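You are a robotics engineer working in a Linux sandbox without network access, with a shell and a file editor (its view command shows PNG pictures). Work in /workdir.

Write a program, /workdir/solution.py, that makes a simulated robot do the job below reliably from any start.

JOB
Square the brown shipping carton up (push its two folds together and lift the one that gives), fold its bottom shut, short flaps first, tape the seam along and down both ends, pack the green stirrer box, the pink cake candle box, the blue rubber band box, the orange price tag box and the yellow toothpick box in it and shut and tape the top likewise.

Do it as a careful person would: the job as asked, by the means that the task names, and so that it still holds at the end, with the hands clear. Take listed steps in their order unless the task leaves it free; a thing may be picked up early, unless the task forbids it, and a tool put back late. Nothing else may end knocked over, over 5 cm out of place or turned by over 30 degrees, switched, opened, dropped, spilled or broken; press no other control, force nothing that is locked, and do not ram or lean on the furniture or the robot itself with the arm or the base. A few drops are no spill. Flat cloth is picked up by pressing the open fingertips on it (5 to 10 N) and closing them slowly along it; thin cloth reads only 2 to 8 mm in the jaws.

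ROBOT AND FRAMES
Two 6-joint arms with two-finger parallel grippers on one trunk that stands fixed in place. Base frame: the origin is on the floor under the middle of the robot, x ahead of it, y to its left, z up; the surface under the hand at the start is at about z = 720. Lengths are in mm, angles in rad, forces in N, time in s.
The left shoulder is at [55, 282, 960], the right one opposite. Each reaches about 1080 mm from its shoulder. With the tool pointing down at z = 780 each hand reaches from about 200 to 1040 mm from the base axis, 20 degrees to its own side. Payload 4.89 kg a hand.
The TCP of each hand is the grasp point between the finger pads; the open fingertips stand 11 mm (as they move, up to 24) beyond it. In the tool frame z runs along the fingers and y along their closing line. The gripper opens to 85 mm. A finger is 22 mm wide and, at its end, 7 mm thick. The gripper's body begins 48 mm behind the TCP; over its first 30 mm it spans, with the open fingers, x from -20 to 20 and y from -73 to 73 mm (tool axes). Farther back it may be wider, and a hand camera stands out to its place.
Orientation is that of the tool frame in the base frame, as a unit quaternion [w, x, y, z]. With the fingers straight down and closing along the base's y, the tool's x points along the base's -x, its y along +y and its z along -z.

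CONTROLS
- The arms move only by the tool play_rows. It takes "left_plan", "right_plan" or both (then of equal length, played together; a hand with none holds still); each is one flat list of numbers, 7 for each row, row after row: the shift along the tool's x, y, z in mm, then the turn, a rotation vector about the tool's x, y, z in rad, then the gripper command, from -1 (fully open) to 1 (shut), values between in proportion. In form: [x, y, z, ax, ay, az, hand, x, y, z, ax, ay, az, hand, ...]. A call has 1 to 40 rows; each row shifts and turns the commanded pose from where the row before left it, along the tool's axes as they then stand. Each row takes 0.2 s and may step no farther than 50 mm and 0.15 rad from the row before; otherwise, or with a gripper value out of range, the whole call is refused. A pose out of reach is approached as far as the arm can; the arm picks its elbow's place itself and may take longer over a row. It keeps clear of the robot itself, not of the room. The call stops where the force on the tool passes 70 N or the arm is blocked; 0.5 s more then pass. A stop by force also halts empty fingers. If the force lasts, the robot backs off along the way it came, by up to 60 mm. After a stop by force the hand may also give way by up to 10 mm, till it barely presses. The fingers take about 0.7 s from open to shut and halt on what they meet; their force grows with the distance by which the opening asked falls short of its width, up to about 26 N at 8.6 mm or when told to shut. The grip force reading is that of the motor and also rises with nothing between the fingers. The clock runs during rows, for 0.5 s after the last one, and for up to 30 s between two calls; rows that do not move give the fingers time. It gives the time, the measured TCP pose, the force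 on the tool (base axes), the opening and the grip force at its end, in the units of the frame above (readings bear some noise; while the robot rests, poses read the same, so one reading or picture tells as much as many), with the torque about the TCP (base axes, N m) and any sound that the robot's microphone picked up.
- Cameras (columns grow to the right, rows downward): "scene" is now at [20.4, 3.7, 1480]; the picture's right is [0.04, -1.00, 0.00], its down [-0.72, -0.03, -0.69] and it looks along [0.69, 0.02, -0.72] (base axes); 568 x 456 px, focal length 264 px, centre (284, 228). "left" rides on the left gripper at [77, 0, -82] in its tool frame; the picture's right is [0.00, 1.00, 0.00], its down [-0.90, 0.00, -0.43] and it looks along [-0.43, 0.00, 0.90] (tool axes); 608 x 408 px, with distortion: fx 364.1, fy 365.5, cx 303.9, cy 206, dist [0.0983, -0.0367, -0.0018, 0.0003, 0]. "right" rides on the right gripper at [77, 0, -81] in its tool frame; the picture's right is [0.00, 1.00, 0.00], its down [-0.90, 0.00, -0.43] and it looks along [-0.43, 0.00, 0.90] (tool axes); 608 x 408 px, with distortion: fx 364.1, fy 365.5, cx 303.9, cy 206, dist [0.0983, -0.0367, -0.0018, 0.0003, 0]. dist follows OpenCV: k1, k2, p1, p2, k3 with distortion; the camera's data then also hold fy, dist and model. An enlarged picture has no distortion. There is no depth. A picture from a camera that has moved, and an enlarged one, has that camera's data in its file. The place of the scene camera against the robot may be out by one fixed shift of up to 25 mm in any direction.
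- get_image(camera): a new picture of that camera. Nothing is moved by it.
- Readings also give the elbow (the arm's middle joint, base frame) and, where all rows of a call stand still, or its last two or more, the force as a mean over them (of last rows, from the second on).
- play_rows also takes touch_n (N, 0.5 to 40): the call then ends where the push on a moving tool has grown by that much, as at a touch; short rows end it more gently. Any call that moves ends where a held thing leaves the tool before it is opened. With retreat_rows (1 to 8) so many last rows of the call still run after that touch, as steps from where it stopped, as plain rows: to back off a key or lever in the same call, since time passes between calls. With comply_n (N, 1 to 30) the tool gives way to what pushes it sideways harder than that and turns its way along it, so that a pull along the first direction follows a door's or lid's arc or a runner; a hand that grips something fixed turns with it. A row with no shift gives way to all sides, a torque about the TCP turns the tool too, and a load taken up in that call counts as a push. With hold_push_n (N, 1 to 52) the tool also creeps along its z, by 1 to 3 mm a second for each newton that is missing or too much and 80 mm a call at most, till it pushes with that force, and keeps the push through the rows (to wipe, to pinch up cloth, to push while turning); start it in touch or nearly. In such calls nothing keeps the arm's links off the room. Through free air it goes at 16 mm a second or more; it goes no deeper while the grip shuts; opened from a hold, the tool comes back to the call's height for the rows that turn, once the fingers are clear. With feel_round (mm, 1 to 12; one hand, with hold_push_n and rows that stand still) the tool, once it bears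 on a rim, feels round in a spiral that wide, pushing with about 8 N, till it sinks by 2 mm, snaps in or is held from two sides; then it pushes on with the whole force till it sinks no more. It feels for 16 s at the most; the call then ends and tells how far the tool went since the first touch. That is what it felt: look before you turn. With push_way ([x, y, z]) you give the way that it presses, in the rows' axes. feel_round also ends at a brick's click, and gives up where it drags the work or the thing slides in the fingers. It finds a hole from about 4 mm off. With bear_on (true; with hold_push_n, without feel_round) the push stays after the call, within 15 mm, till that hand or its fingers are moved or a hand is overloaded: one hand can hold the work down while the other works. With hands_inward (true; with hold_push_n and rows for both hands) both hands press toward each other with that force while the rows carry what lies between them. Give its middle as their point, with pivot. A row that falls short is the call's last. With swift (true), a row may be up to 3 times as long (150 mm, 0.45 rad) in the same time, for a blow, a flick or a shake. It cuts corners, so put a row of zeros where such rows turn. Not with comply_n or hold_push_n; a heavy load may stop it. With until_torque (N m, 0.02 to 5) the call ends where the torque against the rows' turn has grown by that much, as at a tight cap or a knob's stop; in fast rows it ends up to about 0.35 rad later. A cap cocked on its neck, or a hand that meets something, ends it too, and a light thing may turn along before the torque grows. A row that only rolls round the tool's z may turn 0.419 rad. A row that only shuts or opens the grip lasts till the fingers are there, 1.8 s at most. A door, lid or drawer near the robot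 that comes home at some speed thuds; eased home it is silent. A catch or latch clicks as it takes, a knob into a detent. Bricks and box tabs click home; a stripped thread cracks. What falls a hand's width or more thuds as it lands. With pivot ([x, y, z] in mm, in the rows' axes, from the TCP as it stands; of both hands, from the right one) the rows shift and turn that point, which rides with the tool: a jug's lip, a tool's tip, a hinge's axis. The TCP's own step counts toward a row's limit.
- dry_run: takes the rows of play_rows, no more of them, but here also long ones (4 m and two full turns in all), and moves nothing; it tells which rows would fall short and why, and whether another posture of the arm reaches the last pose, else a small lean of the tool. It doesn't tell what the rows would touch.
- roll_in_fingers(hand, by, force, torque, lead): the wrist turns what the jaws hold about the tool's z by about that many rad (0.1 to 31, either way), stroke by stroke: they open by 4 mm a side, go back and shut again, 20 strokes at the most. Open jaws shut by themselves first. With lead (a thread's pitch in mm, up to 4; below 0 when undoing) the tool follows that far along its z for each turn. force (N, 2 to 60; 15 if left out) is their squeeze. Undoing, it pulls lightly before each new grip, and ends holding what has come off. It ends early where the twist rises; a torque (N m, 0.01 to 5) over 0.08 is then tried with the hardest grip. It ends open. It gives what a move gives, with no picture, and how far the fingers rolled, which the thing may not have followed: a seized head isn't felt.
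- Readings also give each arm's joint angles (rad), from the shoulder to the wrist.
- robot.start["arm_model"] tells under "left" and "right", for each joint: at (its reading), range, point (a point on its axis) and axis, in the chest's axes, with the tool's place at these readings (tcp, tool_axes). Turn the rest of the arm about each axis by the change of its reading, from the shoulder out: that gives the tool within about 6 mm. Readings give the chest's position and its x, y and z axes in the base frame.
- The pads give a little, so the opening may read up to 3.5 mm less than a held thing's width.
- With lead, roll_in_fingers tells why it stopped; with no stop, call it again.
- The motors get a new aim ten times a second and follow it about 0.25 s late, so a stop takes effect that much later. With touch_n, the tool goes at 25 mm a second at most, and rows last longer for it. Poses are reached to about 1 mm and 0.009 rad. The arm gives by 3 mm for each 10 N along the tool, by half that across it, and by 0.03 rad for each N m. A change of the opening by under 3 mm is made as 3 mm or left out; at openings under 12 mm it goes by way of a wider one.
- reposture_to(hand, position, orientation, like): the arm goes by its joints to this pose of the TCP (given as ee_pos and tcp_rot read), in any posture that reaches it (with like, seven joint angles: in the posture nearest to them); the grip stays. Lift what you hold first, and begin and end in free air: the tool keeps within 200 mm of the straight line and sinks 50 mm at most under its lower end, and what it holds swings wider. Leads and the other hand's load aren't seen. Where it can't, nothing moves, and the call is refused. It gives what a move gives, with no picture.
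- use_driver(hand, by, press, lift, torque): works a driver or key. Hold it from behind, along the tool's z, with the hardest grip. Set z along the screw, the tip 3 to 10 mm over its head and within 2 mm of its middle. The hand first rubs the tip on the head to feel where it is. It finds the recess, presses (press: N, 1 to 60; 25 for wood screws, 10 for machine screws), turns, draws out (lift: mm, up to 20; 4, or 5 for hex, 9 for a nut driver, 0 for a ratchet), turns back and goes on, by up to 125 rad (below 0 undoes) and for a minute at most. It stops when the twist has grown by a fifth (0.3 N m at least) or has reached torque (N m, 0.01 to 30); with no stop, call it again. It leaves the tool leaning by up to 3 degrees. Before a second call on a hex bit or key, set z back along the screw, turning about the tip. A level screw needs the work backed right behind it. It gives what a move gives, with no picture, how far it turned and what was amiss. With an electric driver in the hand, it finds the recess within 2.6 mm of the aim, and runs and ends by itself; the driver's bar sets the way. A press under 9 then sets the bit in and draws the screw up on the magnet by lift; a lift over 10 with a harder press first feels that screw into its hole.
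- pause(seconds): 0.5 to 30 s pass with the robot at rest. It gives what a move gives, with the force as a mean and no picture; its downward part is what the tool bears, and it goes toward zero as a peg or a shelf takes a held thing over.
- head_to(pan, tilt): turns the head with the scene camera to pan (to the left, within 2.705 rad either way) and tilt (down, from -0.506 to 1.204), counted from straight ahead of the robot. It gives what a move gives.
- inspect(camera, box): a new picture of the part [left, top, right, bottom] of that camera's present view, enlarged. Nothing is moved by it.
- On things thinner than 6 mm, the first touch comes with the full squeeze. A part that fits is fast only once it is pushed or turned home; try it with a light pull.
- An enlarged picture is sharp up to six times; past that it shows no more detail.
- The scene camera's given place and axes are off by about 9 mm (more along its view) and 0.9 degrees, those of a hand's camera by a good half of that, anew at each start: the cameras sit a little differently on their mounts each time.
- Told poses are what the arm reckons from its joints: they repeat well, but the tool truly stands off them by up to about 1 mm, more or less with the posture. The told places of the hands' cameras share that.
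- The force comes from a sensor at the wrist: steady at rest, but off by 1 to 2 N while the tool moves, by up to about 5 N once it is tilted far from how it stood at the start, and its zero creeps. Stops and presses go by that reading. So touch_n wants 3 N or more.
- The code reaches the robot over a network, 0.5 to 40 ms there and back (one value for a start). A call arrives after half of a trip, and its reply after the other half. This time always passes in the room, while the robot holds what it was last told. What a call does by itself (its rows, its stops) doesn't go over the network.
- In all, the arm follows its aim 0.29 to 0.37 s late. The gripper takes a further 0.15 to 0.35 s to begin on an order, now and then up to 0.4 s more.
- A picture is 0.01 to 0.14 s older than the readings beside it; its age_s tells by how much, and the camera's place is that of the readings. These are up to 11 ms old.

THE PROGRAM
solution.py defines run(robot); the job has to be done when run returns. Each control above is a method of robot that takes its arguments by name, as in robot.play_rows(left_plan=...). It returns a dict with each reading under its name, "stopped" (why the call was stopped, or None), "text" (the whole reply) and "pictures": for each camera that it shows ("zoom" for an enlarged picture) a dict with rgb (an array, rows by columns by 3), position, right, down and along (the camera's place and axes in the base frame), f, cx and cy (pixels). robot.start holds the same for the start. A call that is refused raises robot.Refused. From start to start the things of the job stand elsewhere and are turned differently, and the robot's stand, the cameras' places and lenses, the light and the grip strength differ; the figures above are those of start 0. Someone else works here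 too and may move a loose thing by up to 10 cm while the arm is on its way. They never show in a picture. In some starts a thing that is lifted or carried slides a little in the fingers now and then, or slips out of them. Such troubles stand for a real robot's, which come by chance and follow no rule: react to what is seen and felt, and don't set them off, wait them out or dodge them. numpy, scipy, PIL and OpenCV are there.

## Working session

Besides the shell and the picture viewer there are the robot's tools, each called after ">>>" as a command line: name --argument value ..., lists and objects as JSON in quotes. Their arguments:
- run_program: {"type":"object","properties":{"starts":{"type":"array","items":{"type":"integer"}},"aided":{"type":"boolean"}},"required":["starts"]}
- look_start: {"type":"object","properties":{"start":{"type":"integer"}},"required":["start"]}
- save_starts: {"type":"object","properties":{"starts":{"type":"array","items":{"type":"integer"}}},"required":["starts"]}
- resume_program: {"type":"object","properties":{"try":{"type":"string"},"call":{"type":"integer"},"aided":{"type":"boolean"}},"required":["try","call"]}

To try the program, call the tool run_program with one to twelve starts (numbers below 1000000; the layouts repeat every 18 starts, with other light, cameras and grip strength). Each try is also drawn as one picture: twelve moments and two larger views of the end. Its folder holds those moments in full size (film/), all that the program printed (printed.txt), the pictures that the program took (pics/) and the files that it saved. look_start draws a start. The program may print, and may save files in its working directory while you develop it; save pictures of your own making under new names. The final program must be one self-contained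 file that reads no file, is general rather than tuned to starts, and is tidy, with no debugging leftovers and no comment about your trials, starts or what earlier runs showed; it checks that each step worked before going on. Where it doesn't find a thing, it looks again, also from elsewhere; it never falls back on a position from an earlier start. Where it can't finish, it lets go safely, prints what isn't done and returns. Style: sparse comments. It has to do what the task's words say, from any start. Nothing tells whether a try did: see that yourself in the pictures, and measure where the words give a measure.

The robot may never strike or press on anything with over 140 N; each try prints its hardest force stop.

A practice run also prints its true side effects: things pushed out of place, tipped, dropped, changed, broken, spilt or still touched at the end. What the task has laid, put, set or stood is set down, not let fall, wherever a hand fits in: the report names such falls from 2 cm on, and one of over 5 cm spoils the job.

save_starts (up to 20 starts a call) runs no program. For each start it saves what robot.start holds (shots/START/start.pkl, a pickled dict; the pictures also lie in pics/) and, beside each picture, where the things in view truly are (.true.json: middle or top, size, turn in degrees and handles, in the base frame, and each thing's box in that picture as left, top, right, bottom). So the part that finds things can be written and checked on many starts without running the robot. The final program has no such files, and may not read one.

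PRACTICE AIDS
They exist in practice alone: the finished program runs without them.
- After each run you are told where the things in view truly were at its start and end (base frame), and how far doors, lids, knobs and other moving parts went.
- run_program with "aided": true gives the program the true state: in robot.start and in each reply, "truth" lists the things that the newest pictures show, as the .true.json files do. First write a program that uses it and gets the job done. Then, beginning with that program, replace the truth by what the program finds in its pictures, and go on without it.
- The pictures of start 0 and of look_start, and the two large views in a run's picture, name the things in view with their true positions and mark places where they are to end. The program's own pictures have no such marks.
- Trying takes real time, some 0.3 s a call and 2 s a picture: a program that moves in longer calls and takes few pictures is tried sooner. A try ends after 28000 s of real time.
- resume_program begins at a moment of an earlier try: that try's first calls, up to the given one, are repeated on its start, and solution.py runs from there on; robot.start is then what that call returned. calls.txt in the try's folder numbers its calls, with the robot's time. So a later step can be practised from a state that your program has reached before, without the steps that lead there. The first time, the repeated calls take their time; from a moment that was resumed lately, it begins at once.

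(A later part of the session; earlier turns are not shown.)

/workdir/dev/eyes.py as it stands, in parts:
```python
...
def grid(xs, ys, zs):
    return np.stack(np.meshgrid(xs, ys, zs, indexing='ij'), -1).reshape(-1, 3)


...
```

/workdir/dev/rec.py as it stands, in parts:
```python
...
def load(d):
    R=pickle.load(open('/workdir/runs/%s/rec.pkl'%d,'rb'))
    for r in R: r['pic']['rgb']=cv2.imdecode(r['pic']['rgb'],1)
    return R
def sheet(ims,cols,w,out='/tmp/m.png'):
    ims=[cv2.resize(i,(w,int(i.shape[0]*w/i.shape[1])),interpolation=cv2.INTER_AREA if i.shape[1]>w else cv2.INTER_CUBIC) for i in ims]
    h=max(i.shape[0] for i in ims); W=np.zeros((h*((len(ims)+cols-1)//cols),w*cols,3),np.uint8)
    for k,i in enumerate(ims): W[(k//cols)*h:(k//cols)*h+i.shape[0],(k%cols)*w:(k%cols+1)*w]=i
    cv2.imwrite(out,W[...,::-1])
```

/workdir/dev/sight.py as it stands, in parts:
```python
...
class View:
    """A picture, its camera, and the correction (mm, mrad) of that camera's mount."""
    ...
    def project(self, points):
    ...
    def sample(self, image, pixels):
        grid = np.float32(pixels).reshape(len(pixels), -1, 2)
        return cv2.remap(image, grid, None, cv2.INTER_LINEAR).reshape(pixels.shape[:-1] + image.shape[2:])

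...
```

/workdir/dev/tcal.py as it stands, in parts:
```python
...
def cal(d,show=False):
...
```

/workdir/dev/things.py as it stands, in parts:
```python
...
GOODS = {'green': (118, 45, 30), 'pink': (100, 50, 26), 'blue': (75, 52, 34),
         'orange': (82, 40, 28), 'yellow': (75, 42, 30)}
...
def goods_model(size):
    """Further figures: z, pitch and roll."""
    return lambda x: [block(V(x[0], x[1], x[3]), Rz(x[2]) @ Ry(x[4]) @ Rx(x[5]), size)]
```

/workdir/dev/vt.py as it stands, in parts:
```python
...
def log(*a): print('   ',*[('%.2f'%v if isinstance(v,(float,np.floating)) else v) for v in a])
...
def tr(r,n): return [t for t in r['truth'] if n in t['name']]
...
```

```bash
cd /workdir; sed -n 305,372p dev/job.py; cat dev/devlog.py dev/build.py dev/vt.py dev/tc.py dev/rec.py
```

```text
        log('again', a.force('left'), a.force('right'), note(self))
        a.move(left=[near(t, np.interp(t, [0, 48], [52, 62])) for t in arc(0, 90, 7)], step=15)
        log('near', a.force('left'), a.force('right'), note(self))
        a.move(right=[far(94, 44), shifted(far(90), V(0, -5, 95))], left=shifted(near(90), -3.5 * UP))
        log('short', a.force('left'), a.lag('left'), note(self))

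        def right_flap(angle, press):
            """The fingers' end bears on the flap's top edge, which keeps the carton from sliding away."""
            lean = np.clip(33 - angle, 22, 55)
            radius = np.interp(angle, [50, 90], [FLAP, 50])
            touch = min(11, (FLAP - radius) / sin(angle + lean)) if angle + lean < 90 else -11
            off = SKIN + touch * cos(angle + lean)
            inward, up = radius * sin(angle) - off * cos(angle), radius * cos(angle) + off * sin(angle)
            R = box.R @ flat_side('right', lean)
            return tip_at(box(30, inward - HALF_Y, LONG_HINGE + up) + press * R[:, 2], R, SHUT)

        left_start, right_start = box.flaps
        start = right_flap(right_start, -30)
        a.move(right=[(V(*start[0][:2], box.o[2] + OPEN_END + 70), start[1]), start, right_flap(right_start, -8)])
        a.move(right=right_flap(right_start, 3.5), step=3)
        log('edge', a.force('left'), a.force('right'), note(self))
        for angles in (arc(right_start, 20, 5), arc(20, 50, 6), arc(50, 90, 6)):
            a.move(right=[right_flap(t, 3.5) for t in angles], step=15)
            log('right flap', a.force('left'), a.force('right'), note(self))
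        a.move(right=a.by('right', -3.5 * UP), step=3)
        log('right flap', a.force('left'), a.force('right'), note(self))

        def left_flap(angle, clear=0.):
            inward, up = on_flap(angle, np.interp(angle, [20, 80], [58, 45])) - V(clear, 0)
            return tip_at(box(-80, HALF_Y - inward, LONG_HINGE + up), box.R @ Ry(-30) @ DOWN, 54., 11, 27)

        start = left_flap(left_start, 14)
        a.move(left=[a.by('left', V(0, 8, 100)), (V(*start[0][:2], box.o[2] + OPEN_END + 45), *start[1:]), start])
        free = a.force('left')
        a.move(left=[left_flap(t) for t in arc(left_start, 40)], step=15)
        log('left half', a.force('left'), a.force('right'), note(self))
        a.move(left=[left_flap(t) for t in arc(40, 90)] + [shifted(left_flap(90), -6 * UP)], step=15)
        a.move(right=a.by('right', V(0, -50, 70)))
        self.bear('left', free, 17)
        log('left flap', a.force('left'), a.lag('left'), note(self))
        a.move(right=looking_at(box(30, 0, SHUT_END), flat_side('right', 15), 330) + (OPEN,))
        if abs(a.pose('left')[0][2] - left_flap(90)[0][2]) > 9:
            raise Trouble('the flaps do not lie flat')
        self.box = self.see_standing(box, hands=HANDS)

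    # ---- taping

    def take_gun(self):
        a, e = self.arms, self.eyes
        for tries in range(5):
            guess = self.gun.o if self.gun else self.boards['right'](50, -170)
            a.move(right=looking_at(guess, Rz(-20) @ DOWN, 330 if self.gun else 450) + (OPEN,))
            self.gun = e.gun(*e.hands('right'))
            if not self.gun:
                a.move(right=(V(660, -260, TABLE + 450), DOWN))
                self.gun = e.gun(e.table()) or e.gun(*e.hands('right'))
                continue
            gun = self.gun
            log('gun at', gun.o, gun.yaw)
            # Turned to the right as far as it may be, so that the wrist keeps off the wall.
            p, R = gun(*GUN_GRIP), Rz(np.clip(-7, gun.yaw - 15, gun.yaw)) @ GUN_AXES
            above, close = (p + V(20, 50, 105), R, 60.), (p + V(-10, 0, 50), R, 60.)
            a.move(right=above)
            view, = e.hands('right')
            if view.share(view.mask('red'), gun(*HUB) + grid([-20, 0, 20], [-20, 0, 20], [0])) < 0.6:
                continue
            a.move(right=close)
            if not a.move(right=(p,), step=20, touch=8):


np.set_printoptions(precision=1, suppress=True, linewidth=200)
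import sys, pickle, traceback
REC=[]; LOG=[]; STATE={}
def log(*a):
    f=lambda v:('%.2f'%v if abs(v)<1.01 else '%.1f'%v) if isinstance(v,(float,np.floating)) else str(v)
    LOG.append('%.0f '%STATE['job'].arms.now['t']+' '.join(map(f,a)))
def things(r):
    T=r.get('truth',[]); return T['things'] if isinstance(T,dict) else T
def note(job,*names):
    if not STATE.get('aided'): return ''
    job.eyes.scene([block(V(720,-70,820),np.eye(3),(300,420,240))],0)
    T={t['name'].replace('brown shipping ',''):t for t in REC[-1]['truth']}; s=[]
    if 'carton' in T and 'carton back wall' in T: s.append('w %s y%.0f'%(((V(*T['carton']['centre'])+T['carton back wall']['centre'])/2).round().astype(int),wrap(T['carton']['yaw'])))
    for k,t in T.items():
        if 'now' in t and (abs(t['now'])>4) and k not in('carton right wall','carton left wall'): s.append('%s %.0f'%(''.join(w[0] for w in k.split()[1:]),t['now']))
        if any(n in k for n in names): s.append('%s %s y%.0f t%s'%(k[:6],[int(v) for v in t['centre']],t['yaw'],t['tilt']))
    return '| '+'; '.join(s)
class Spy:
    def __init__(s,robot): s.robot=robot
    def __getattr__(s,k):
        f=getattr(s.robot,k)
        if k not in('get_image','inspect'): return f
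        def g(**kw):
            r=f(**kw); p=dict(next(iter(r['pictures'].values()))); p['rgb']=cv2.imencode('.png',p['rgb'])[1]
            fr=sys._getframe(1); names=[]
            while fr and len(names)<4: names.append(fr.f_code.co_name); fr=fr.f_back
            j=STATE.get('job'); STATE['aided']='truth' in r and NOTES
            REC.append(dict(tag='<'.join(n for n in names[1:] if n[0]!='<'),cam=kw['camera'],pic=p,truth=things(r),t=j.arms.now['t'] if j else 0,line=len(LOG),
                poses={h:j.arms.pose(h) for h in HANDS} if j else None,fix=j.eyes.fix[kw['camera']].copy() if j else None))
            return r
        return g
_init=Job.__init__
def init(s,robot): _init(s,robot); STATE['job']=s
Job.__init__=init
_let=Job.let_go
def let(s): LOG.append(traceback.format_exc()[-700:]); note(s); _let(s)
Job.let_go=let
_run=run
def run(robot):
    try: MAIN(Spy(robot))
    except Exception: LOG.append(traceback.format_exc()); print(LOG[-1][-400:])
    open('log.txt','w').write('\n'.join(LOG)+'\n'); pickle.dump(REC,open('rec.pkl','wb'))
MAIN=_run; NOTES=True
# build.py dev [extra.py] | final
import sys,re
src=''.join(open('/workdir/dev/%s.py'%f).read() for f in ('core','sight','things','eyes','job'))
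if sys.argv[1]=='dev': src+=''.join(open(f).read() for f in ['/workdir/dev/devlog.py']+sys.argv[2:])
else: src=re.sub(r'^ *log\(.*\n','',src,flags=re.M)
compile(src,'solution.py','exec'); open('/workdir/solution.py','w').write(src); print(len(src.splitlines()),'lines')
# offline vision harness
import sys,pickle,time,json,glob
exec(''.join(open('/workdir/dev/%s.py'%f).read() for f in ('core','sight','things','eyes','job')))
exec(open('/workdir/dev/rec.py').read())
np.set_printoptions(precision=1,suppress=True,linewidth=200)
def log(*a): print('   ',*[('%.2f'%v if isinstance(v,(float,np.floating)) else v) for v in a])
def draw(view,shape,s=2):
    im=cv2.resize(view.picture['rgb'],None,fx=s,fy=s,interpolation=cv2.INTER_CUBIC)
    for p in Outline(view,shape).pixels: cv2.circle(im,tuple(int(v) for v in np.round((p+.5)*s-.5)),1,(0,255,255),-1)
    return im
def crop(view,im,shape,m=25,s=2):
    uv=view.project(corners(shape))*s; a=np.maximum(uv.min(0)-m,0).astype(int); b=(uv.max(0)+m).astype(int)
    return im[a[1]:b[1],a[0]:b[0]]
def tr(r,n): return [t for t in r['truth'] if n in t['name']]
E0=Eyes.__new__(Eyes)
exec(open('/workdir/dev/tcal.py').read())
import os
def eyes(d):
    fn='/tmp/E%s.pkl'%d.replace('start','')
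    if not os.path.exists(fn): pickle.dump(cal(d).fix,open(fn,'wb'))
    E=Eyes.__new__(Eyes); E.fix=pickle.load(open(fn,'rb')); R=load(d)
    return E,R,lambda i:View(R[i]['pic'],E.fix[R[i]['cam']])
import pickle,cv2,numpy as np
def load(d):
    R=pickle.load(open('/workdir/runs/%s/rec.pkl'%d,'rb'))
    for r in R: r['pic']['rgb']=cv2.imdecode(r['pic']['rgb'],1)
    return R
def sheet(ims,cols,w,out='/tmp/m.png'):
    ims=[cv2.resize(i,(w,int(i.shape[0]*w/i.shape[1])),interpolation=cv2.INTER_AREA if i.shape[1]>w else cv2.INTER_CUBIC) for i in ims]
    h=max(i.shape[0] for i in ims); W=np.zeros((h*((len(ims)+cols-1)//cols),w*cols,3),np.uint8)
    for k,i in enumerate(ims): W[(k//cols)*h:(k//cols)*h+i.shape[0],(k%cols)*w:(k%cols+1)*w]=i
    cv2.imwrite(out,W[...,::-1])
```

```bash
cd /workdir; for s in 168 206 226 245 302 187 321; do echo == $s; grep -n -E "yellow|blue" runs/029_start$s/log.txt | cut -c1-200 | head -24; done
```

```text
== 168
103:359 blue (75, 52, 34) [ 747.9 -320.4   88.5  749.     0.3   -0. ] 0.87
104:359 blue (75, 52, 34) [ 736.1 -310.2  179.4  749.     1.    -0. ] 0.80
105:359 blue (75, 52, 34) [ 760.4 -325.5   89.1  737.     0.1   -0. ] 0.79
106:359 blue (75, 52, 34) [ 752.9 -315.6  180.2  737.    -5.4    0. ] 0.68
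107:366 blue near [ 747.3 -319.1   89.2  749.3    0.2    0. ] 1.00
108:372 blue gap 51.2 [ 747.3 -319.1  749.3] 89.2
111:384 blue down 0.00 [-0.8 -0.  19.3  0.9] 7 [-0.3  0.1 -0.1]
112:391 blue near [731.  -69.1  87.6 774.5   0.3  -0. ] 0.98
113:394 blue packed [45.3 -1.3  1.7] {1: 791.0, -1: 753.0} | w [686 -65 772] y-2; blue r [730, -68, 774] y-92 t0; ftf -48; btf -48; bw 93
123:426 yellow (75, 42, 30) [ 656.2 -324.6   94.5  747.     0.2   -0. ] 0.95
124:426 yellow (75, 42, 30) [ 641.1 -310.   183.8  747.    -5.     0. ] 0.78
125:432 yellow near [ 656.9 -323.7   95.5  747.1    0.2   -0. ] 0.53
126:436 yellow (75, 42, 30) [ 656.3 -323.9  -83.9  747.    -0.1   -0. ] 0.89
127:442 yellow near [ 657.1 -323.8  -84.5  747.1   -0.4    0. ] 0.58
128:442 yellow (75, 42, 30) [ 660.1 -359.7    2.1  747.     0.     4.8] 0.33
129:448 yellow (75, 42, 30) [ 659.  -280.7  -86.9  806.1    0.2   -0. ] 0.22
130:448 yellow (75, 42, 30) [ 655.5 -292.3  -83.2  796.    -0.2    0. ] 0.29
131:448 yellow (75, 42, 30) [ 655.8 -332.   -83.9  742.     0.    -0. ] 0.42
132:448 yellow (75, 42, 30) [ 657.4 -348.7  -85.2  742.     0.2   -0. ] 0.43
133:448 yellow (75, 30, 42) [ 664.9 -268.1  -87.   812.     0.1   -0. ] 0.21
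134:448 yellow (75, 30, 42) [ 661.9 -279.2  -84.9  801.9   -0.3   -0. ] 0.21
135:448 yellow (75, 30, 42) [ 653.1 -336.5  -84.8  748.    -0.1   -0. ] 0.33
136:448 yellow (42, 30, 75) [ 669.7 -253.7  -85.1  828.5   -0.    -0. ] -0.05
137:448 yellow (42, 30, 75) [ 666.5 -223.9  -86.5  818.4    3.1   -0. ] 0.29
== 206
109:378 blue (75, 52, 34) [ 817.4 -357.3   82.3  749.     0.    -0. ] 0.87
110:378 blue (75, 52, 34) [ 802.4 -346.9  179.3  749.    -1.7   -0. ] 0.61
111:378 blue (75, 52, 34) [ 830.1 -362.5   83.1  737.    -0.    -0. ] 0.75
112:378 blue (75, 52, 34) [ 824.1 -359.   187.9  737.    -5.9   -0. ] 0.57
113:385 blue near [ 823.  -357.3   83.2  751.1    0.4    0. ] 0.99
114:391 blue gap 51.2 [ 823.  -357.3  751.1] 83.2
117:405 blue down 1.0 [-2.1 -0.  19.7  0.6] 7 [0.3 0.6 0.8]
118:411 blue near [ 750.2 -105.5   88.8  774.2   -0.1    0.2] 0.98
119:415 blue packed [48.8 -1.3  1.4] {1: 791.0, -1: 753.0} | w [ 702 -103  772] y-1; blue r [747, -106, 774] y-91 t0; btf -48; ftf -48; bw 93
131:454 yellow (75, 42, 30) [ 727.4 -351.8   88.4  747.     0.4   -0. ] 0.97
132:454 yellow (75, 42, 30) [ 719.2 -335.7  181.5  747.     0.5    0. ] 0.54
133:459 yellow near [ 733.1 -350.9   89.2  749.1   -0.1    0. ] 0.59
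134:459 yellow (75, 42, 30) [ 732.2 -386.7   -3.8  747.    -0.     3.7] 0.32
135:465 yellow (75, 42, 30) [ 727.7 -351.1   89.7  747.     0.     0. ] 0.87
136:465 yellow (75, 42, 30) [ 724.9 -349.3   89.9  735.9    0.4    0.1] 0.46
137:465 yellow (75, 30, 42) [ 724.  -350.6   89.   751.7    0.2    1.1] 0.67
138:465 yellow (75, 30, 42) [ 732.4 -350.5   91.2  742.3   -1.6    4.7] 0.54
139:465 yellow (42, 30, 75) [ 732.6 -352.7   89.8  769.4    1.1    1.8] 0.51
140:465 yellow (42, 30, 75) [ 693.9 -350.3  -79.5  769.5   -1.7    0. ] 0.29
141:465 yellow (42, 30, 75) [ 698.7 -351.5   22.6  769.5    0.2   -0. ] 0.19
142:465 yellow (42, 30, 75) [ 730.9 -350.9   89.2  758.2    0.4    0.1] 0.25
143:465 yellow (42, 30, 75) [ 717.3 -341.9  -69.   757.5   -1.5   -0. ] 0.19
144:465 yellow (42, 30, 75) [ 713.6 -340.2   22.3  757.5    1.7   -0. ] 0.15
145:485 yellow near [ 733.1 -350.7   89.2  749.    -0.1    0. ] 0.64
== 226
104:350 blue (75, 52, 34) [ 734.7 -314.5   86.7  749.    -0.    -0. ] 0.82
105:350 blue (75, 52, 34) [ 724.  -303.2  177.2  749.     0.3   -0. ] 0.82
106:350 blue (75, 52, 34) [ 746.3 -319.7   87.2  737.    -0.1   -0. ] 0.74
107:350 blue (75, 52, 34) [ 736.1 -308.1  177.2  737.     1.1   -0. ] 0.69
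108:356 blue near [ 734.7 -311.3   87.3  749.5    0.5    0. ] 1.00
109:362 blue gap 50.8 [ 734.7 -311.3  749.5] 87.3
112:374 blue down 0.00 [-1.9  0.  20.8  2.2] 7 [ 0.6  0.2 -0.1]
113:381 blue near [729.7 -61.4  88.1 774.3   0.3  -0. ] 0.91
114:383 blue packed [43.8 -1.9  1.6] {1: 791.0, -1: 753.0} | w [686 -57 772] y-1; blue r [731, -61, 774] y-92 t0; ftf -48; btf -47; bw 93
126:416 yellow (75, 42, 30) [ 644.  -315.8   92.5  747.     0.2   -0. ] 0.95
127:416 yellow (75, 42, 30) [ 627.1 -299.7  182.   747.     0.2    0. ] 0.61
128:421 yellow near [ 644.  -312.2   93.3  747.2    0.3    0. ] 0.52
129:427 yellow (75, 42, 30) [ 642.9 -314.2  -86.6  747.9   -0.1   -0. ] 0.80
130:427 yellow (75, 42, 30) [ 641.  -312.8  -86.7  736.6   -0.2   -0.1] 0.54
131:427 yellow (75, 30, 42) [ 639.5 -311.8  -87.1  752.9    1.4   -0. ] 0.70
132:427 yellow (75, 30, 42) [ 626.3 -311.    92.3  752.9    0.2    0.1] 0.56
133:427 yellow (75, 30, 42) [ 624.7 -295.   183.5  752.8   -3.9   -0. ] 0.43
134:427 yellow (75, 30, 42) [ 638.  -313.7  -87.9  741.7    1.1    0.1] 0.52
135:427 yellow (42, 30, 75) [ 646.9 -312.3  -86.2  769.4    1.8    0. ] 0.45
136:427 yellow (42, 30, 75) [ 605.5 -309.2   97.7  769.5   -0.5   -0. ] 0.26
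137:427 yellow (42, 30, 75) [ 612.9 -315.   191.4  769.6    1.4    0. ] 0.12
138:427 yellow (42, 30, 75) [ 645.7 -312.4  -86.4  758.4    0.9    0.3] 0.32
139:427 yellow (42, 30, 75) [ 623.2 -300.5   92.8  757.5    0.5   -0. ] 0.17
140:427 yellow (42, 30, 75) [ 623.5 -302.1  205.   757.4    0.6    0. ] 0.19
== 245
102:346 blue (75, 52, 34) [ 812.5 -304.2  -13.4  749.     0.1   -0. ] 0.72
103:346 blue (75, 52, 34) [ 811.4 -314.9   78.5  749.     2.4   -0. ] 0.86
104:346 blue (75, 52, 34) [ 820.9 -308.1  -13.1  737.     4.7   -0. ] 0.68
105:346 blue (75, 52, 34) [ 824.4 -319.6   78.7  737.     2.7   -0. ] 0.75
106:352 blue near [ 809.6 -313.9   79.4  748.9    1.5    0. ] 0.82
107:358 blue gap 51.2 [ 809.6 -313.9  748.9] 79.4
110:371 blue down 0.00 [-0.2  0.  19.3 -0.4] 7 [-0.1  0.2  0.6]
111:377 blue near [744.8 -58.5  87.7 774.3   0.2  -0. ] 0.95
112:380 blue packed [43.9 -0.3  1.6] {1: 791.0, -1: 753.0} | w [700 -55 772] y-2; blue r [746, -57, 774] y-92 t0; ftf -48; btf -47; bw 93; fbf 90
130:417 yellow (75, 42, 30) [ 721.2 -303.4   84.9  747.     0.2   -0. ] 0.95
131:421 yellow near [ 720.3 -302.7   85.5  747.     0.1    0. ] 0.38
132:421 yellow (75, 42, 30) [ 717.4 -338.1   -7.4  747.     0.1    2.9] 0.21
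133:427 yellow (75, 42, 30) [ 719.8 -303.    85.8  747.5    0.1   -0. ] 0.91
134:434 yellow near [ 720.2 -302.6   85.4  747.5    0.2    0. ] 0.38
135:434 yellow (75, 42, 30) [ 717.3 -338.    -7.4  747.5    0.1    3.2] 0.18
136:441 yellow (75, 42, 30) [ 721.3 -309.5   86.6  742.     0.    -0. ] 0.33
137:441 yellow (75, 30, 42) [ 713.8 -326.    88.4  748.    -0.1   -0. ] 0.20
138:441 yellow (42, 30, 75) [ 714.8 -271.6   87.1  764.5   -3.2   -0. ] 0.33
139:448 yellow (75, 42, 30) [ 719.8 -303.8   85.9  747.    -0.4   -0. ] 0.62
140:448 yellow (75, 42, 30) [ 718.4 -303.9   86.   738.5   -1.2    0. ] 0.32
141:448 yellow (75, 30, 42) [ 702.8 -301.5   84.7  753.3   -0.5   -0. ] 0.42
142:448 yellow (75, 30, 42) [ 714.4 -303.2   85.7  741.1   -0.4   -0.1] 0.34
143:448 yellow (42, 30, 75) [ 685.2 -284.3   94.8  769.7   -1.1   -0. ] -0.18
144:448 yellow (42, 30, 75) [ 691.4 -303.9  100.3  757.4   -0.5    0. ] 0.05
== 302
111:371 blue (75, 52, 34) [ 756.6 -313.7  -10.9  749.     4.7   -0. ] 0.74
112:371 blue (75, 52, 34) [ 761.7 -325.2   80.3  749.     2.    -0. ] 0.77
113:371 blue (75, 52, 34) [ 769.9 -319.    -9.8  737.     3.7    0. ] 0.62
114:371 blue (75, 52, 34) [ 774.7 -330.9   81.6  737.     0.1   -0. ] 0.55
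115:377 blue near [ 760.1 -323.8   80.4  749.1    1.2    0. ] 1.00
116:383 blue gap 50.8 [ 760.1 -323.8  749.1] 80.4
119:396 blue down 0.00 [-1.2 -0.  19.4 -0.6] 7 [-0.1 -0.4  0.4]
120:402 blue near [721.3 -62.3  90.1 774.5   0.1  -0. ] 0.97
121:404 blue packed [45.4 -0.6  1.7] {1: 791.0, -1: 753.0} | w [680 -61 772] y-1; blue r [720, -62, 774] y-90 t0; ftf -48; btf -48; bw 93
133:438 yellow (75, 42, 30) [ 668.9 -315.1   85.5  747.     0.5   -0. ] 0.98
134:442 yellow near [ 670.2 -313.8   86.6  747.     0.2   -0. ] 0.18
135:442 yellow (75, 42, 30) [ 667.1 -349.7   -6.5  747.1    0.     4.6] 0.30
136:448 yellow (75, 42, 30) [ 669.8 -314.6   86.8  746.6    0.1   -0. ] 0.88
137:448 yellow (75, 42, 30) [ 669.7 -314.6   87.3  746.6    0.1    0. ] 0.86
138:448 yellow (75, 42, 30) [ 652.6 -297.5  177.1  748.3   -4.8    0. ] 0.63
139:448 yellow (75, 42, 30) [ 667.7 -313.1   86.8  736.     0.3    0. ] 0.50
140:448 yellow (75, 30, 42) [ 666.1 -314.8   86.6  751.9   -0.7    0.1] 0.78
141:448 yellow (75, 30, 42) [ 653.8 -309.9   86.2  752.7   -0.6    0. ] 0.54
142:448 yellow (75, 30, 42) [ 656.6 -302.7  191.8  752.9   -0.7   -0. ] 0.32
143:448 yellow (75, 30, 42) [ 674.5 -315.2   88.6  741.8   -0.2    2.5] 0.05
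144:448 yellow (42, 30, 75) [ 663.2 -322.8  100.   769.5    1.6   -0. ] 0.23
145:448 yellow (42, 30, 75) [ 633.2 -315.    86.2  768.6   -0.8    0. ] -0.16
146:448 yellow (42, 30, 75) [ 638.  -285.4  147.5  769.6    1.2   -0. ] -0.11
147:448 yellow (42, 30, 75) [ 671.4 -327.9   95.2  757.5   -1.4    0. ] 0.22
== 187
107:355 blue (75, 52, 34) [ 787.1 -304.3  -87.   749.     0.2    0. ] 0.86
108:355 blue (75, 52, 34) [ 775.4 -294.4    2.9  749.    -0.     0. ] 0.85
109:355 blue (75, 52, 34) [ 799.3 -309.3  -86.3  737.     0.3    0. ] 0.76
110:355 blue (75, 52, 34) [ 788.6 -299.5    4.9  737.    -0.2    0. ] 0.69
111:363 blue near [ 801.7 -304.6  -86.6  757.5   -0.4   -0. ] 0.93
112:366 blue near [ 800.8 -304.5  -86.6  758.9   -0.9   -0. ] 0.98
113:370 blue gap 67.1 [ 800.8 -304.5  758.9] -86.6
114:376 blue (75, 52, 34) [ 792.9 -305.1  -87.4  744.4   -0.5   -0. ] 0.87
115:376 blue (75, 52, 34) [ 793.1 -305.   -87.4  743.1   -0.6   -0. ] 0.72
116:376 blue (75, 34, 52) [ 783.1 -306.7  -86.3  754.5    1.3   -0. ] 0.66
117:376 blue (75, 34, 52) [ 783.2 -300.4  -86.2  753.8   -0.    -0. ] 0.60
118:376 blue (75, 34, 52) [ 756.3 -289.5    7.   757.4    3.9    0. ] 0.57
119:376 blue (75, 34, 52) [ 784.  -306.3  -87.9  746.     0.4   -0. ] 0.34
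120:376 blue (52, 34, 75) [ 784.4 -307.6  -88.2  769.6    1.1   -0. ] 0.53
121:376 blue (52, 34, 75) [ 750.2 -308.4  -87.2  770.    -0.    -0.1] 0.51
122:376 blue (52, 34, 75) [ 741.1 -306.3    2.2  770.4    0.8   -0. ] 0.54
123:376 blue (52, 34, 75) [ 784.6 -304.5  -88.6  758.1   -0.7   -0. ] 0.39
124:376 blue (52, 34, 75) [ 769.  -303.   -93.   756.4   -0.1    0. ] 0.39
125:376 blue (52, 34, 75) [ 751.1 -309.4  -23.3  757.5    0.8   -0. ] 0.22
126:400 blue near [ 801.6 -303.6  -87.   753.1   -1.7   -0. ] 0.79
127:404 blue gap 67.1 [ 801.6 -303.6  753.1] -87.0
128:412 blue (75, 52, 34) [ 787.  -306.   -80.7  770.    -0.1    0. ] 0.14
129:412 blue (75, 52, 34) [ 799.4 -294.7    4.6  770.    -7.     0. ] 0.38
130:412 blue (75, 52, 34) [ 785.9 -302.   -80.4  774.    -0.1    0. ] 0.13
== 321
108:385 blue (75, 52, 34) [ 747.8 -402.1   83.5  749.    -0.    -0. ] 0.87
109:385 blue (75, 52, 34) [ 737.5 -389.9  172.9  749.     0.6   -0. ] 0.87
110:385 blue (75, 52, 34) [ 759.5 -408.2   84.   737.    -0.1   -0. ] 0.75
111:385 blue (75, 52, 34) [ 749.5 -396.   173.5  737.     1.5   -0. ] 0.73
112:392 blue near [ 747.1 -400.8   84.5  749.8    0.5    0. ] 1.00
113:396 blue gap 67.3 [ 747.1 -400.8  749.8] 84.5
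114:402 blue (75, 52, 34) [ 717.3 -402.    84.5  748.7    0.3   -0. ] 0.84
115:402 blue (75, 52, 34) [ 717.3 -402.    84.5  748.7    0.4   -0. ] 0.83
116:402 blue (75, 52, 34) [ 721.6 -405.1   94.2  737.9   -0.3    0. ] 0.39
117:402 blue (75, 52, 34) [ 717.3 -401.6   83.5  739.8    0.7   -0. ] 0.54
118:402 blue (75, 34, 52) [ 729.4 -400.9   84.4  756.9   -0.2    0. ] 0.35
119:402 blue (75, 34, 52) [ 713.9 -399.7   91.9  758.    -0.3    0. ] 0.46
120:402 blue (75, 34, 52) [ 728.  -402.5   87.9  745.8   -2.1   -0. ] 0.20
121:402 blue (75, 34, 52) [ 717.6 -401.7   84.5  747.3   -0.5   -0. ] 0.39
122:402 blue (52, 34, 75) [ 730.6 -394.7   83.9  769.5   -1.9    0. ] 0.43
123:402 blue (52, 34, 75) [ 693.6 -396.3   90.1  771.3    1.3   -0. ] 0.47
124:402 blue (52, 34, 75) [ 696.1 -396.5   84.4  769.6    2.2   -0. ] 0.51
125:402 blue (52, 34, 75) [ 686.4 -403.1  174.5  769.5   -0.     0. ] 0.54
126:402 blue (52, 34, 75) [ 730.3 -396.2   84.1  757.5   -0.9   -0. ] 0.39
127:402 blue (52, 34, 75) [ 706.9 -396.6   50.5  757.5    0.4   -0. ] 0.31
128:402 blue (52, 34, 75) [ 696.3 -394.6   84.2  757.4    0.6    0. ] 0.36
129:402 blue (52, 34, 75) [ 708.1 -390.4  216.7  757.6   -2.1    0. ] 0.29
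130:431 blue near [ 716.9 -401.    84.5  749.6    0.3    0. ] 1.00
131:435 blue gap 67.3 [ 716.9 -401.   749.6] 84.5
```

```bash
cd /workdir; cat > /tmp/a.py <<'E'
exec(open('/workdir/dev/vt.py').read())
ims=[]
for s,name in ((168,'yellow'),(245,'yellow'),(302,'yellow'),(187,'blue'),(321,'blue'),(226,'yellow')):
    R=load('029_start%d'%s)
    L=open('runs/029_start%d/log.txt'%s).read().split('\n')
    k=[i for i,l in enumerate(L) if name+' near' in l][0]
    r=[r for r in R if r['line']==k and r['cam']!='scene'][-1]
    v=View(r['pic'],r['fix'])
    t=tr(r,name)[0]
    print(s,L[k],t['centre'],t['yaw'],t['tilt'], r['tag'])
    x=[*t['centre'][:2],t['yaw'],t['centre'][2],0,0]
    m=goods_model(GOODS[name])(x)
    top=m[0][0]+(grid(np.linspace(-0.9,0.9,15),np.linspace(-0.85,0.85,9),[1])*m[0][2])@m[0][1].T
    hsv=v.sample(v.hsv,v.project(top)[None])[0]
    c=hsv[hsv[:,1]>0.3]
    print('   ',len(c),np.percentile(c,[10,50,90],axis=0).round(2).tolist())
    im=v.picture['rgb'].copy()
    ims.append(im)
sheet(ims,3,500)
E
python3 /tmp/a.py
```

```text
168 432 yellow near [ 656.9 -323.7   95.5  747.1    0.2   -0. ] 0.53 [657.0, -324.0, 747.0] -84.0 0 pick<pack<run
    59 [[44.68, 0.36, 0.65], [45.94, 0.51, 0.83], [47.39, 0.66, 0.94]]
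245 421 yellow near [ 720.3 -302.7   85.5  747.     0.1    0. ] 0.38 [721.0, -302.0, 747.0] -94.0 0 pick<pack<run
    51 [[42.68, 0.33, 0.56], [43.63, 0.43, 0.83], [45.63, 0.64, 0.87]]
302 442 yellow near [ 670.2 -313.8   86.6  747.     0.2   -0. ] 0.18 [670.0, -315.0, 747.0] -93.0 0 pick<pack<run
    43 [[47.16, 0.32, 0.53], [48.2, 0.44, 0.78], [49.73, 0.75, 0.84]]
187 363 blue near [ 801.7 -304.6  -86.6  757.5   -0.4   -0. ] 0.93 [789.0, -304.0, 749.0] -86.0 0 pick<pack<run
    31 [[44.22, 0.3, 0.32], [218.08, 0.41, 0.65], [220.33, 0.57, 0.72]]
321 392 blue near [ 747.1 -400.8   84.5  749.8    0.5    0. ] 1.00 [745.0, -402.0, 749.0] -95.0 0 pick<pack<run
    43 [[219.81, 0.34, 0.45], [221.73, 0.46, 0.64], [222.88, 0.62, 0.76]]
226 421 yellow near [ 644.  -312.2   93.3  747.2    0.3    0. ] 0.52 [645.0, -313.0, 747.0] -86.0 0 pick<pack<run
    57 [[42.86, 0.33, 0.73], [44.95, 0.5, 0.89], [47.41, 0.66, 0.97]]
```

View /tmp/m.png

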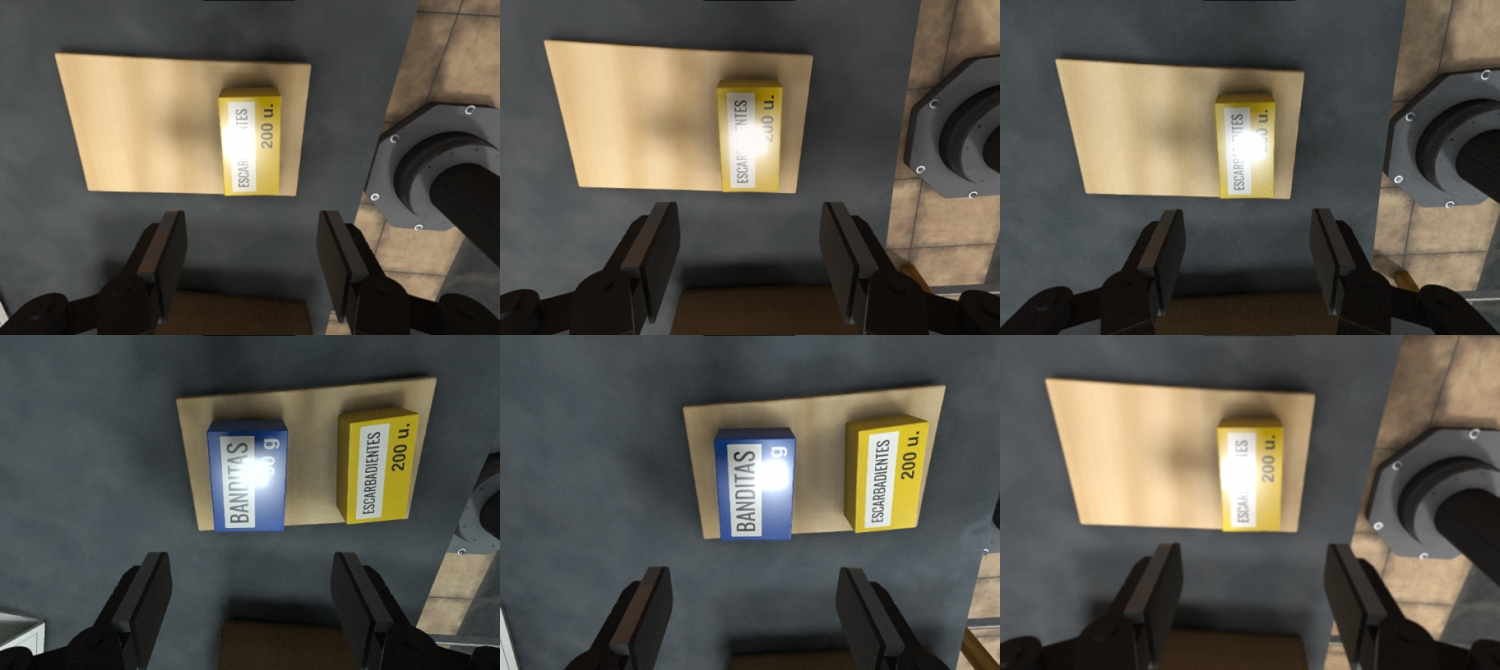

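```bash
cd /workdir; head -12 runs/029_start187/log.txt | cut -c1-220; head -12 runs/029_start321/log.txt | cut -c1-220; ls runs/029_start321; grep -n -B3 -A3 -E " 39[3-9]\.| 43[3-7]\." runs/029_start321/calls.txt | cut -c1-260 | head -50
```

```text
15 board left [759.2 229.6  -3.2   4.2] 0.78
15 board right [ 719.2 -315.2    7.8    3.2] 0.91
15 board left [793.2 233.8  -2.9   0.3] 0.66
15 board right [ 773.2 -337.5    6.6 -163.4] 0.74
15 board left [795.2 232.   -2.9   0.5] 0.92
15 board right [ 747.3 -308.8    6.9   -7.7] 0.83
15 board left [795.6 227.4  -2.9  -0.1] 0.75
15 board right [ 745.9 -307.4    7.2   -6.1] 0.77
15 calibrated [ 793.3  229.5   -3.5  745.1 -309.2    6.9   -3.7   -3.5   34.7   15.3    1.8   10.    -1.     0.1   -1.4    6.4   -3.9    8.7  -31.5    3.5  -13.8    3.    78.5   32.7] [89.6 93.1 65.5 62.6 89.6 68.1 76.4 
15 survey 594.0 -50.0 (array([ 796.6, -487.2,  749. ]), np.float64(7.7060764994509725))
15 flat [778.6 -68.1  -0.1] 0.78
37 flat [778.3 -68.   -0. ] 0.67
16 board left [754.5 124.8  -1.4 -16.9] 0.92
16 board right [ 715.7 -389.9   -1.4   -7.9] 0.93
16 board left [745.2 113.9  -2.7  -1. ] 0.91
16 board right [ 710.8 -403.4   -2.6    0.6] 0.76
16 board left [746.8 114.8  -2.6   0.9] 0.90
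16 board right [ 711.1 -397.9   -2.7   -0.2] 0.80
16 board left [750.7 112.6  -2.9  -1.2] 0.65
16 board right [ 703.2 -392.8   -2.5   -0.2] 0.77
16 calibrated [ 747.2  113.    -2.1  705.1 -399.7   -2.3   11.5    0.8  -11.4    4.8   -0.3   16.4   -0.3    1.6   -0.2    2.6   -4.2  -11.6   -1.9   -2.2   -3.    10.1    0.4   -3.8] [86.1 91.4 91.5 75.3 88.7 79.3 64.3 
16 survey 546.0 -118.0 (array([ 758.8, -572.2,  749. ]), np.float64(8.429861138571482))
16 flat [ 755.7 -165.9   -5.6] 0.60
38 flat [ 755.5 -165.7   -5.6] 0.53
calls.txt
film
film.png
log.txt
pics
printed.txt
rec.pkl
solution.py
258-258 390.6 s play_rows
259-259 391.7 s pause
260-260 391.7 s get_image
261:261 393.4 s play_rows
262:262 395.5 s play_rows
263:263 396.4 s play_rows
264:264 397.9 s play_rows
265:265 399.0 s play_rows
266-266 400.4 s play_rows
267-267 401.5 s play_rows
268-268 402.5 s pause
--
275-275 431.2 s pause
276-276 431.2 s get_image
277-277 432.9 s play_rows
278:278 435.2 s play_rows
279:279 436.1 s play_rows
280:280 437.7 s play_rows
281-281 438.8 s play_rows
282-282 439.9 s play_rows
283-283 441.8 s play_rows
```

```bash
cd /workdir; cat dev/tcal.py; cat > /tmp/a.py <<'E'
exec(open('/workdir/dev/vt.py').read())
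exec(open('/workdir/dev/tcal.py').read())
for s in (187,321):
    cal('029_start%d'%s)
E
python3 /tmp/a.py 2>&1 | cut -c1-220; tail -20 runs/029_start130/log.txt | cut -c1-200; echo; sed -n 10,60p runs/029_start149/log.txt | cut -c1-200
```

```text
exec(open('/workdir/dev/vt.py').read())
def truths(R):
    T={}
    for r in R[:10]:
        for t in r['truth']: T[t['name']]=t
    return T
def cal(d,show=False):
    global log
    R=load(d)[:12]; T=truths(R); E=Eyes.__new__(Eyes); E.fix={c:np.zeros(6) for c in ('scene',)+HANDS}
    VW=lambda i:View(R[i]['pic'],E.fix[R[i]['cam']])
    lg=log
    if not show: log=lambda *a:0
    rough=E.boards(VW(1)); B=E.calibrate([(HANDS[i%2],VW(i)) for i in range(2,10)],rough)
    out=[]
    if B:
        for h,n in zip(HANDS,('long','short')):
            t=T.get(n+' goods board')
            if t: out.append('%s %s %.1f'%(h[0],(B[h].o-t['centre'])[:2],wrap(B[h].yaw-t['yaw']-90)))
        for n in ('green','pink','blue','yellow'):
            t=[t for k,t in T.items() if k.startswith(n) and 'box' in k][0]
            w,x=E.goods_at(n,GOODS[n],(*t['centre'][:2],t['yaw'],t['centre'][2],0,0),[VW(2 if n in('green','pink') else 3)],10,6)
            out.append('%s %s'%(n[0],x[:2]-t['centre'][:2]))
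    log=lg; print(d[4:],' '.join(out),E.fix['scene'])
    return E
start187 l [0.3 0.5] -0.5 r [-1.9 -0.2] -0.1 g [0.3 0.1] p [0.5 0. ] b [-1.4 -0.8] y [-1.1 -0.3] [-3.7 -3.5 34.7 15.3  1.8 10. ]
start321 l [0.2 1. ] -0.1 r [2.1 1.3] -0.3 g [-0.3  1.2] p [-0.3  1.8] b [2.1 0. ] y [ 1.8 -0.3] [ 11.5   0.8 -11.4   4.8  -0.3  16.4]
107 back [ 1.7 -0.8  4.9] | w [ 712 -132  828] y-89; bw 94
112 rest | w [ 712 -130  828] y-89; bw 94
112 carton [ 714.7 -129.8    1.4    4.5] 0.84
119 squeeze [0.8 7.1 1. ] [  0.4 -10.1  -1. ]
122 turned [-0.4  7.1  0.2] [  1.3 -10.6  -0.1]
126 tumbled | w [ 750 -120  841] y1; bw 91
130 carton [ 753.4 -119.1    1.    -1.     0.1   -1. ] 0.65
l last):
  File "solution.py", line 1339, in run
    step()
    ~~~~^^
  File "solution.py", line 982, in shut
    a.move(left=[shifted(backing(0, 90, 50), V(0, 120, 0)), backing(0, 60, 40), backing(0, 48, 16)],
    ~~~~~~^^^^^^^^^^^^^^^^^^^^^^^^^^^^^^^^^^^^^^^^^^^^^^^^^^^^^^^^^^^^^^^^^^^^^^^^^^^^^^^^^^^^^^^^^^
           right=[shifted(far(0, 100), V(-40, -160, 0)), shifted(far(0, 50, 20), V(0, -100, 0)), far(0, 44, 20)])
           ^^^^^^^^^^^^^^^^^^^^^^^^^^^^^^^^^^^^^^^^^^^^^^^^^^^^^^^^^^^^^^^^^^^^^^^^^^^^^^^^^^^^^^^^^^^^^^^^^^^^^^
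  File "solution.py", line 154, in move
    raise Trouble('the %s hand fell short of its aim' % hand)
<run_path>.Trouble: the right hand fell short of its aim


16 survey 598.0 -50.6 (array([ 807.4, -474.9,  749. ]), np.float64(8.85301278496948))
16 flat [756.7 -45.5   1.7] 0.60
38 flat [756.4 -45.4   1.8] 0.47
45 flat [640.7 -64.4   2.3] 0.53
47 flat [640.5 -64.2   2.3] 0.46
52 flat [637.  -64.5   0.6] 0.52
57 flat [637.2 -64.6   0.6] 0.59
60 floor 0.69
63 push [ 1.2 30.1  2. ] [ -2.2 -32.2   3.1]
65 opened 12.0 [ 1.2 27.1  3.5] [ -1.1 -28.6  -0.4] | w [638 -66 746] y-90; bw 167
67 opened 40.0 [0.3 3.9 1.5] [-0.5 -5.1  0.1] | w [637 -47 794] y-89; bw 138
70 opened 100.0 [0.8 0.3 4.1] [-1.3 -2.7 -1. ] | w [637 -66 834] y-89; bw 74
73 alone [0.  0.  5.3] | w [637 -66 827] y-89; bw 81
76 top 3.0 [-0.1 -0.4  0.5] [-1.9 -1.5  7.8] | w [637 -66 827] y-89; bw 81
78 right alone [-1.9 -2.1  7.6] | w [637 -66 827] y-89; bw 81
80 over [-0.5 -2.7  4.6] | w [638 -94 818] y-89; bw 65
81 over [-1.1 -1.8  0.6] | w [ 638 -102  792] y-89; bw 105
93 back [-1.3 -1.6  0.5] | w [ 638 -110  788] y-89; bw 113
98 rest | 
98 carton [637.  -51.7   0.8  -1.5] 0.33
98 carton [702.8  72.9  16.3   1.1] 0.36
106 carton [607.7 -33.5   0.1   0.4] 0.15
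106 carton [581.7 -35.7   1.8   0.5] 0.12
Traceback (most recent call last):
  File "solution.py", line 1339, in run
    step()
    ~~~~^^
  File "solution.py", line 815, in square_up
    self.box, (skew,) = self.see_carton(lying_model(OPEN_END), guess, (0,))
                        ~~~~~~~~~~~~~~~^^^^^^^^^^^^^^^^^^^^^^^^^^^^^^^^^^^^
  File "solution.py", line 767, in see_carton
    raise Trouble('the carton is not to be seen as it should be')
<run_path>.Trouble: the carton is not to be seen as it should be
```

```bash
cd /workdir; for s in 110 130 149 168 187 206 226 245 264 283 302 321; do echo == $s; grep -E " (opened 100|alone|top|right alone|over|back) " runs/029_start$s/log.txt | cut -c1-110; done
```

```text
== 110
73 alone [-0.5 -0.2  6.7] | w [600 -70 827] y-90; bw 81
76 top 3.2 [0.1 0.  0.6] [-3.7  0.7  7.9] | w [600 -70 827] y-90; bw 80
78 right alone [-2.5  0.6  8.1] | w [600 -70 827] y-89; bw 80
80 over [-1.5  0.7  6.5] | w [600 -98 818] y-90; bw 64
81 over [-2.2  0.7  3. ] | w [ 600 -125  799] y-90; bw 46
93 back [0.9 1.  6.5] | w [600 -46 828] y-88; bw 94
== 130
87 alone [-0.8 -0.6  6.4] | w [ 712 -160  828] y-89; bw 82
90 top 4.6 [ 0.2 -0.5 -0.1] [ 0.3 -0.4  6.2] | w [ 712 -160  827] y-89; bw 81
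92 right alone [ 0.4 -0.7  6.2] | w [ 712 -160  827] y-89; bw 81
93 over [ 0.5 -0.8  3.6] | w [ 714 -188  818] y-89; bw 65
95 over [ 1.3 -0.8  1.9] | w [ 714 -212  801] y-89; bw 48
107 back [ 1.7 -0.8  4.9] | w [ 712 -132  828] y-89; bw 94
== 149
73 alone [0.  0.  5.3] | w [637 -66 827] y-89; bw 81
76 top 3.0 [-0.1 -0.4  0.5] [-1.9 -1.5  7.8] | w [637 -66 827] y-89; bw 81
78 right alone [-1.9 -2.1  7.6] | w [637 -66 827] y-89; bw 81
80 over [-0.5 -2.7  4.6] | w [638 -94 818] y-89; bw 65
81 over [-1.1 -1.8  0.6] | w [ 638 -102  792] y-89; bw 105
93 back [-1.3 -1.6  0.5] | w [ 638 -110  788] y-89; bw 113
== 168
65 alone [-0.3 -0.9  5.8] | w [629 -85 828] y-90; bw 81
68 top 3.4 [-0.6 -1.1  0.1] [ 0.1 -0.7  6. ] | w [629 -85 828] y-90; bw 81
70 right alone [-0.1 -1.1  6.3] | w [629 -85 828] y-90; bw 81
71 over [ 0.3 -2.7  6. ] | w [ 629 -112  819] y-90; bw 65
73 over [ 1.3 -2.2  2.2] | w [ 629 -139  799] y-90; bw 46
84 back [ 1.6 -0.7  4. ] | w [629 -60 828] y-90; bw 94
== 187
77 alone [-0.5 -0.3  7.4] | w [664 -70 827] y-89; bw 81
80 top 3.4 [-0.3 -0.1  1.1] [-0.6 -0.5  8.2] | w [664 -70 827] y-89; bw 81
82 right alone [-0.5 -0.7  7.9] | w [664 -70 827] y-89; bw 81
83 over [-1.  -0.8  5.5] | w [664 -98 818] y-89; bw 65
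85 over [-0.3  0.   2.2] | w [ 664 -126  800] y-89; bw 46
96 back [-0.6 -0.2  6.3] | w [664 -46 828] y-89; bw 94
== 206
86 alone [0.6 0.  6.3] | w [ 702 -114  828] y-88; bw 81
89 top 4.1 [-0.1  1.1  1. ] [1.5 0.7 6. ] | w [ 702 -114  828] y-88; bw 81
91 right alone [-0.1  1.4  6.4] | w [ 702 -114  828] y-88; bw 81
93 over [ 1.  -0.4  6. ] | w [ 703 -142  819] y-88; bw 65
94 over [0.3 1.7 1.6] | w [ 703 -166  800] y-88; bw 47
106 back [-1.6  2.2  4.1] | w [700 -86 828] y-89; bw 94
== 226
71 alone [-1.1  0.   6.2] | w [618 -78 827] y88; bw 81
74 top 3.3 [-0.4 -0.2  0.7] [2.1 0.6 6. ] | w [618 -78 827] y88; bw 81
76 right alone [1.6 0.3 5.8] | w [618 -78 827] y88; bw 81
77 over [-0.5 -0.9  5.4] | w [ 617 -106  818] y88; bw 64
79 over [-0.2  0.3  1.2] | w [ 617 -132  800] y88; bw 46
91 back [1.3 1.1 4.3] | w [619 -52 828] y89; bw 94
== 245
64 alone [-0.1 -0.6  6.1] | w [699 -65 827] y-90; bw 81
66 top 3.8 [-0.9 -0.9  0.7] [-4.2  1.   6.6] | w [700 -66 827] y-89; bw 81
68 right alone [-4.   0.4  7. ] | w [700 -66 827] y-89; bw 81
70 over [-2.2  0.   4.7] | w [700 -94 818] y-89; bw 65
72 over [-2.1 -0.3  2. ] | w [ 700 -118  800] y-90; bw 47
83 back [-1.5  0.3  4.6] | w [700 -36 828] y-89; bw 93
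== 264
72 alone [0.3 0.8 5.9] | w [720 -86 827] y-90; bw 81
75 top 3.8 [-0.3  0.8  0. ] [0.9 0.1 6.8] | w [720 -86 827] y-90; bw 80
77 right alone [ 1.1 -0.1  6.6] | w [720 -86 827] y-90; bw 80
78 over [ 0.9 -0.5  5.8] | w [ 720 -114  818] y-90; bw 64
80 over [-0.1 -0.6  2.9] | w [ 721 -142  799] y-90; bw 46
92 back [ 0.3 -0.1  6.7] | w [720 -62 828] y-87; bw 94
== 283
68 alone [0.1 0.5 6.1] | w [720 -91 828] y-90; bw 81
70 top 3.5 [0.8 0.3 1. ] [-0.1 -0.5  4.9] | w [720 -91 827] y-90; bw 81
72 right alone [ 0.2 -1.1  5.1] | w [720 -91 827] y-90; bw 81
74 over [-1.2 -0.8  3.5] | w [ 720 -119  818] y-90; bw 65
75 over [ 0.3 -0.3  1.3] | w [ 720 -142  800] y-90; bw 47
87 back [-1.2 -1.   4.7] | w [720 -61 828] y-90; bw 94
== 302
80 alone [-0.3 -0.9  6.7] | w [653 -78 827] y-89; bw 81
83 top 3.8 [ 0.1 -1.   1.4] [-0.3  0.6  5.8] | w [653 -78 827] y-89; bw 81
85 right alone [-0.1  0.1  5.7] | w [653 -78 827] y-89; bw 81
86 over [-1.5 -0.9  5.8] | w [ 653 -106  818] y-89; bw 65
88 over [-0.2  0.3  1.7] | w [ 654 -130  799] y-89; bw 46
100 back [0.8 0.8 4.5] | w [654 -51 828] y-89; bw 94
== 321
73 alone [-0.4  0.4  4.2] | w [ 632 -162  828] y-89; bw 82
76 top 4.8 [ 0.  -0.5 -0.2] [-0.4 -0.1  7.3] | w [ 632 -162  828] y-89; bw 82
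78 right alone [-0.5 -0.6  7.3] | w [ 632 -162  828] y-89; bw 82
79 over [-0.4 -2.3  7.8] | w [ 632 -190  819] y-90; bw 66
81 over [ 0.8 -1.   2.3] | w [ 632 -211  802] y-89; bw 48
93 back [-0.8 -0.5  4.3] | w [ 632 -129  828] y-89; bw 93
```

```bash
cd /workdir; ls runs/029_start130/film runs/029_start149/film; python3 - <<'E'
import cv2,glob,numpy as np
exec(open('/workdir/dev/rec.py').read())
ims=[]
R=load('029_start149')
for r in R:
    if r['tag'].startswith('scene<note') and 72<r['t']<100 or r['t']>97 and r['cam']=='scene': ims.append(r['pic']['rgb']); print(r['t'],r['tag'])
ims=ims[:6]
R=load('029_start321')
ims+= [r['pic']['rgb'] for r in R if r['cam']=='right' and (390<r['t']<393 or 430<r['t']<432)]
R=load('029_start130')
ims.append(R[-1]['pic']['rgb'])
sheet(ims,3,430)
E
```

```text
runs/029_start130/film:
00_0s.png
01_7s.png
02_34s.png
03_39s.png
04_50s.png
05_64s.png
06_77s.png
07_90s.png
08_104s.png
09_112s.png
10_126s.png
11_137s.png

runs/029_start149/film:
00_0s.png
01_8s.png
02_14s.png
03_38s.png
04_43s.png
05_57s.png
06_63s.png
07_76s.png
08_81s.png
09_95s.png
10_102s.png
11_118s.png
98.0 note<push_open<square_up
98.0 carton<see_carton<square_up
98.0 carton<see_carton<square_up
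114.8 note<let<run
```

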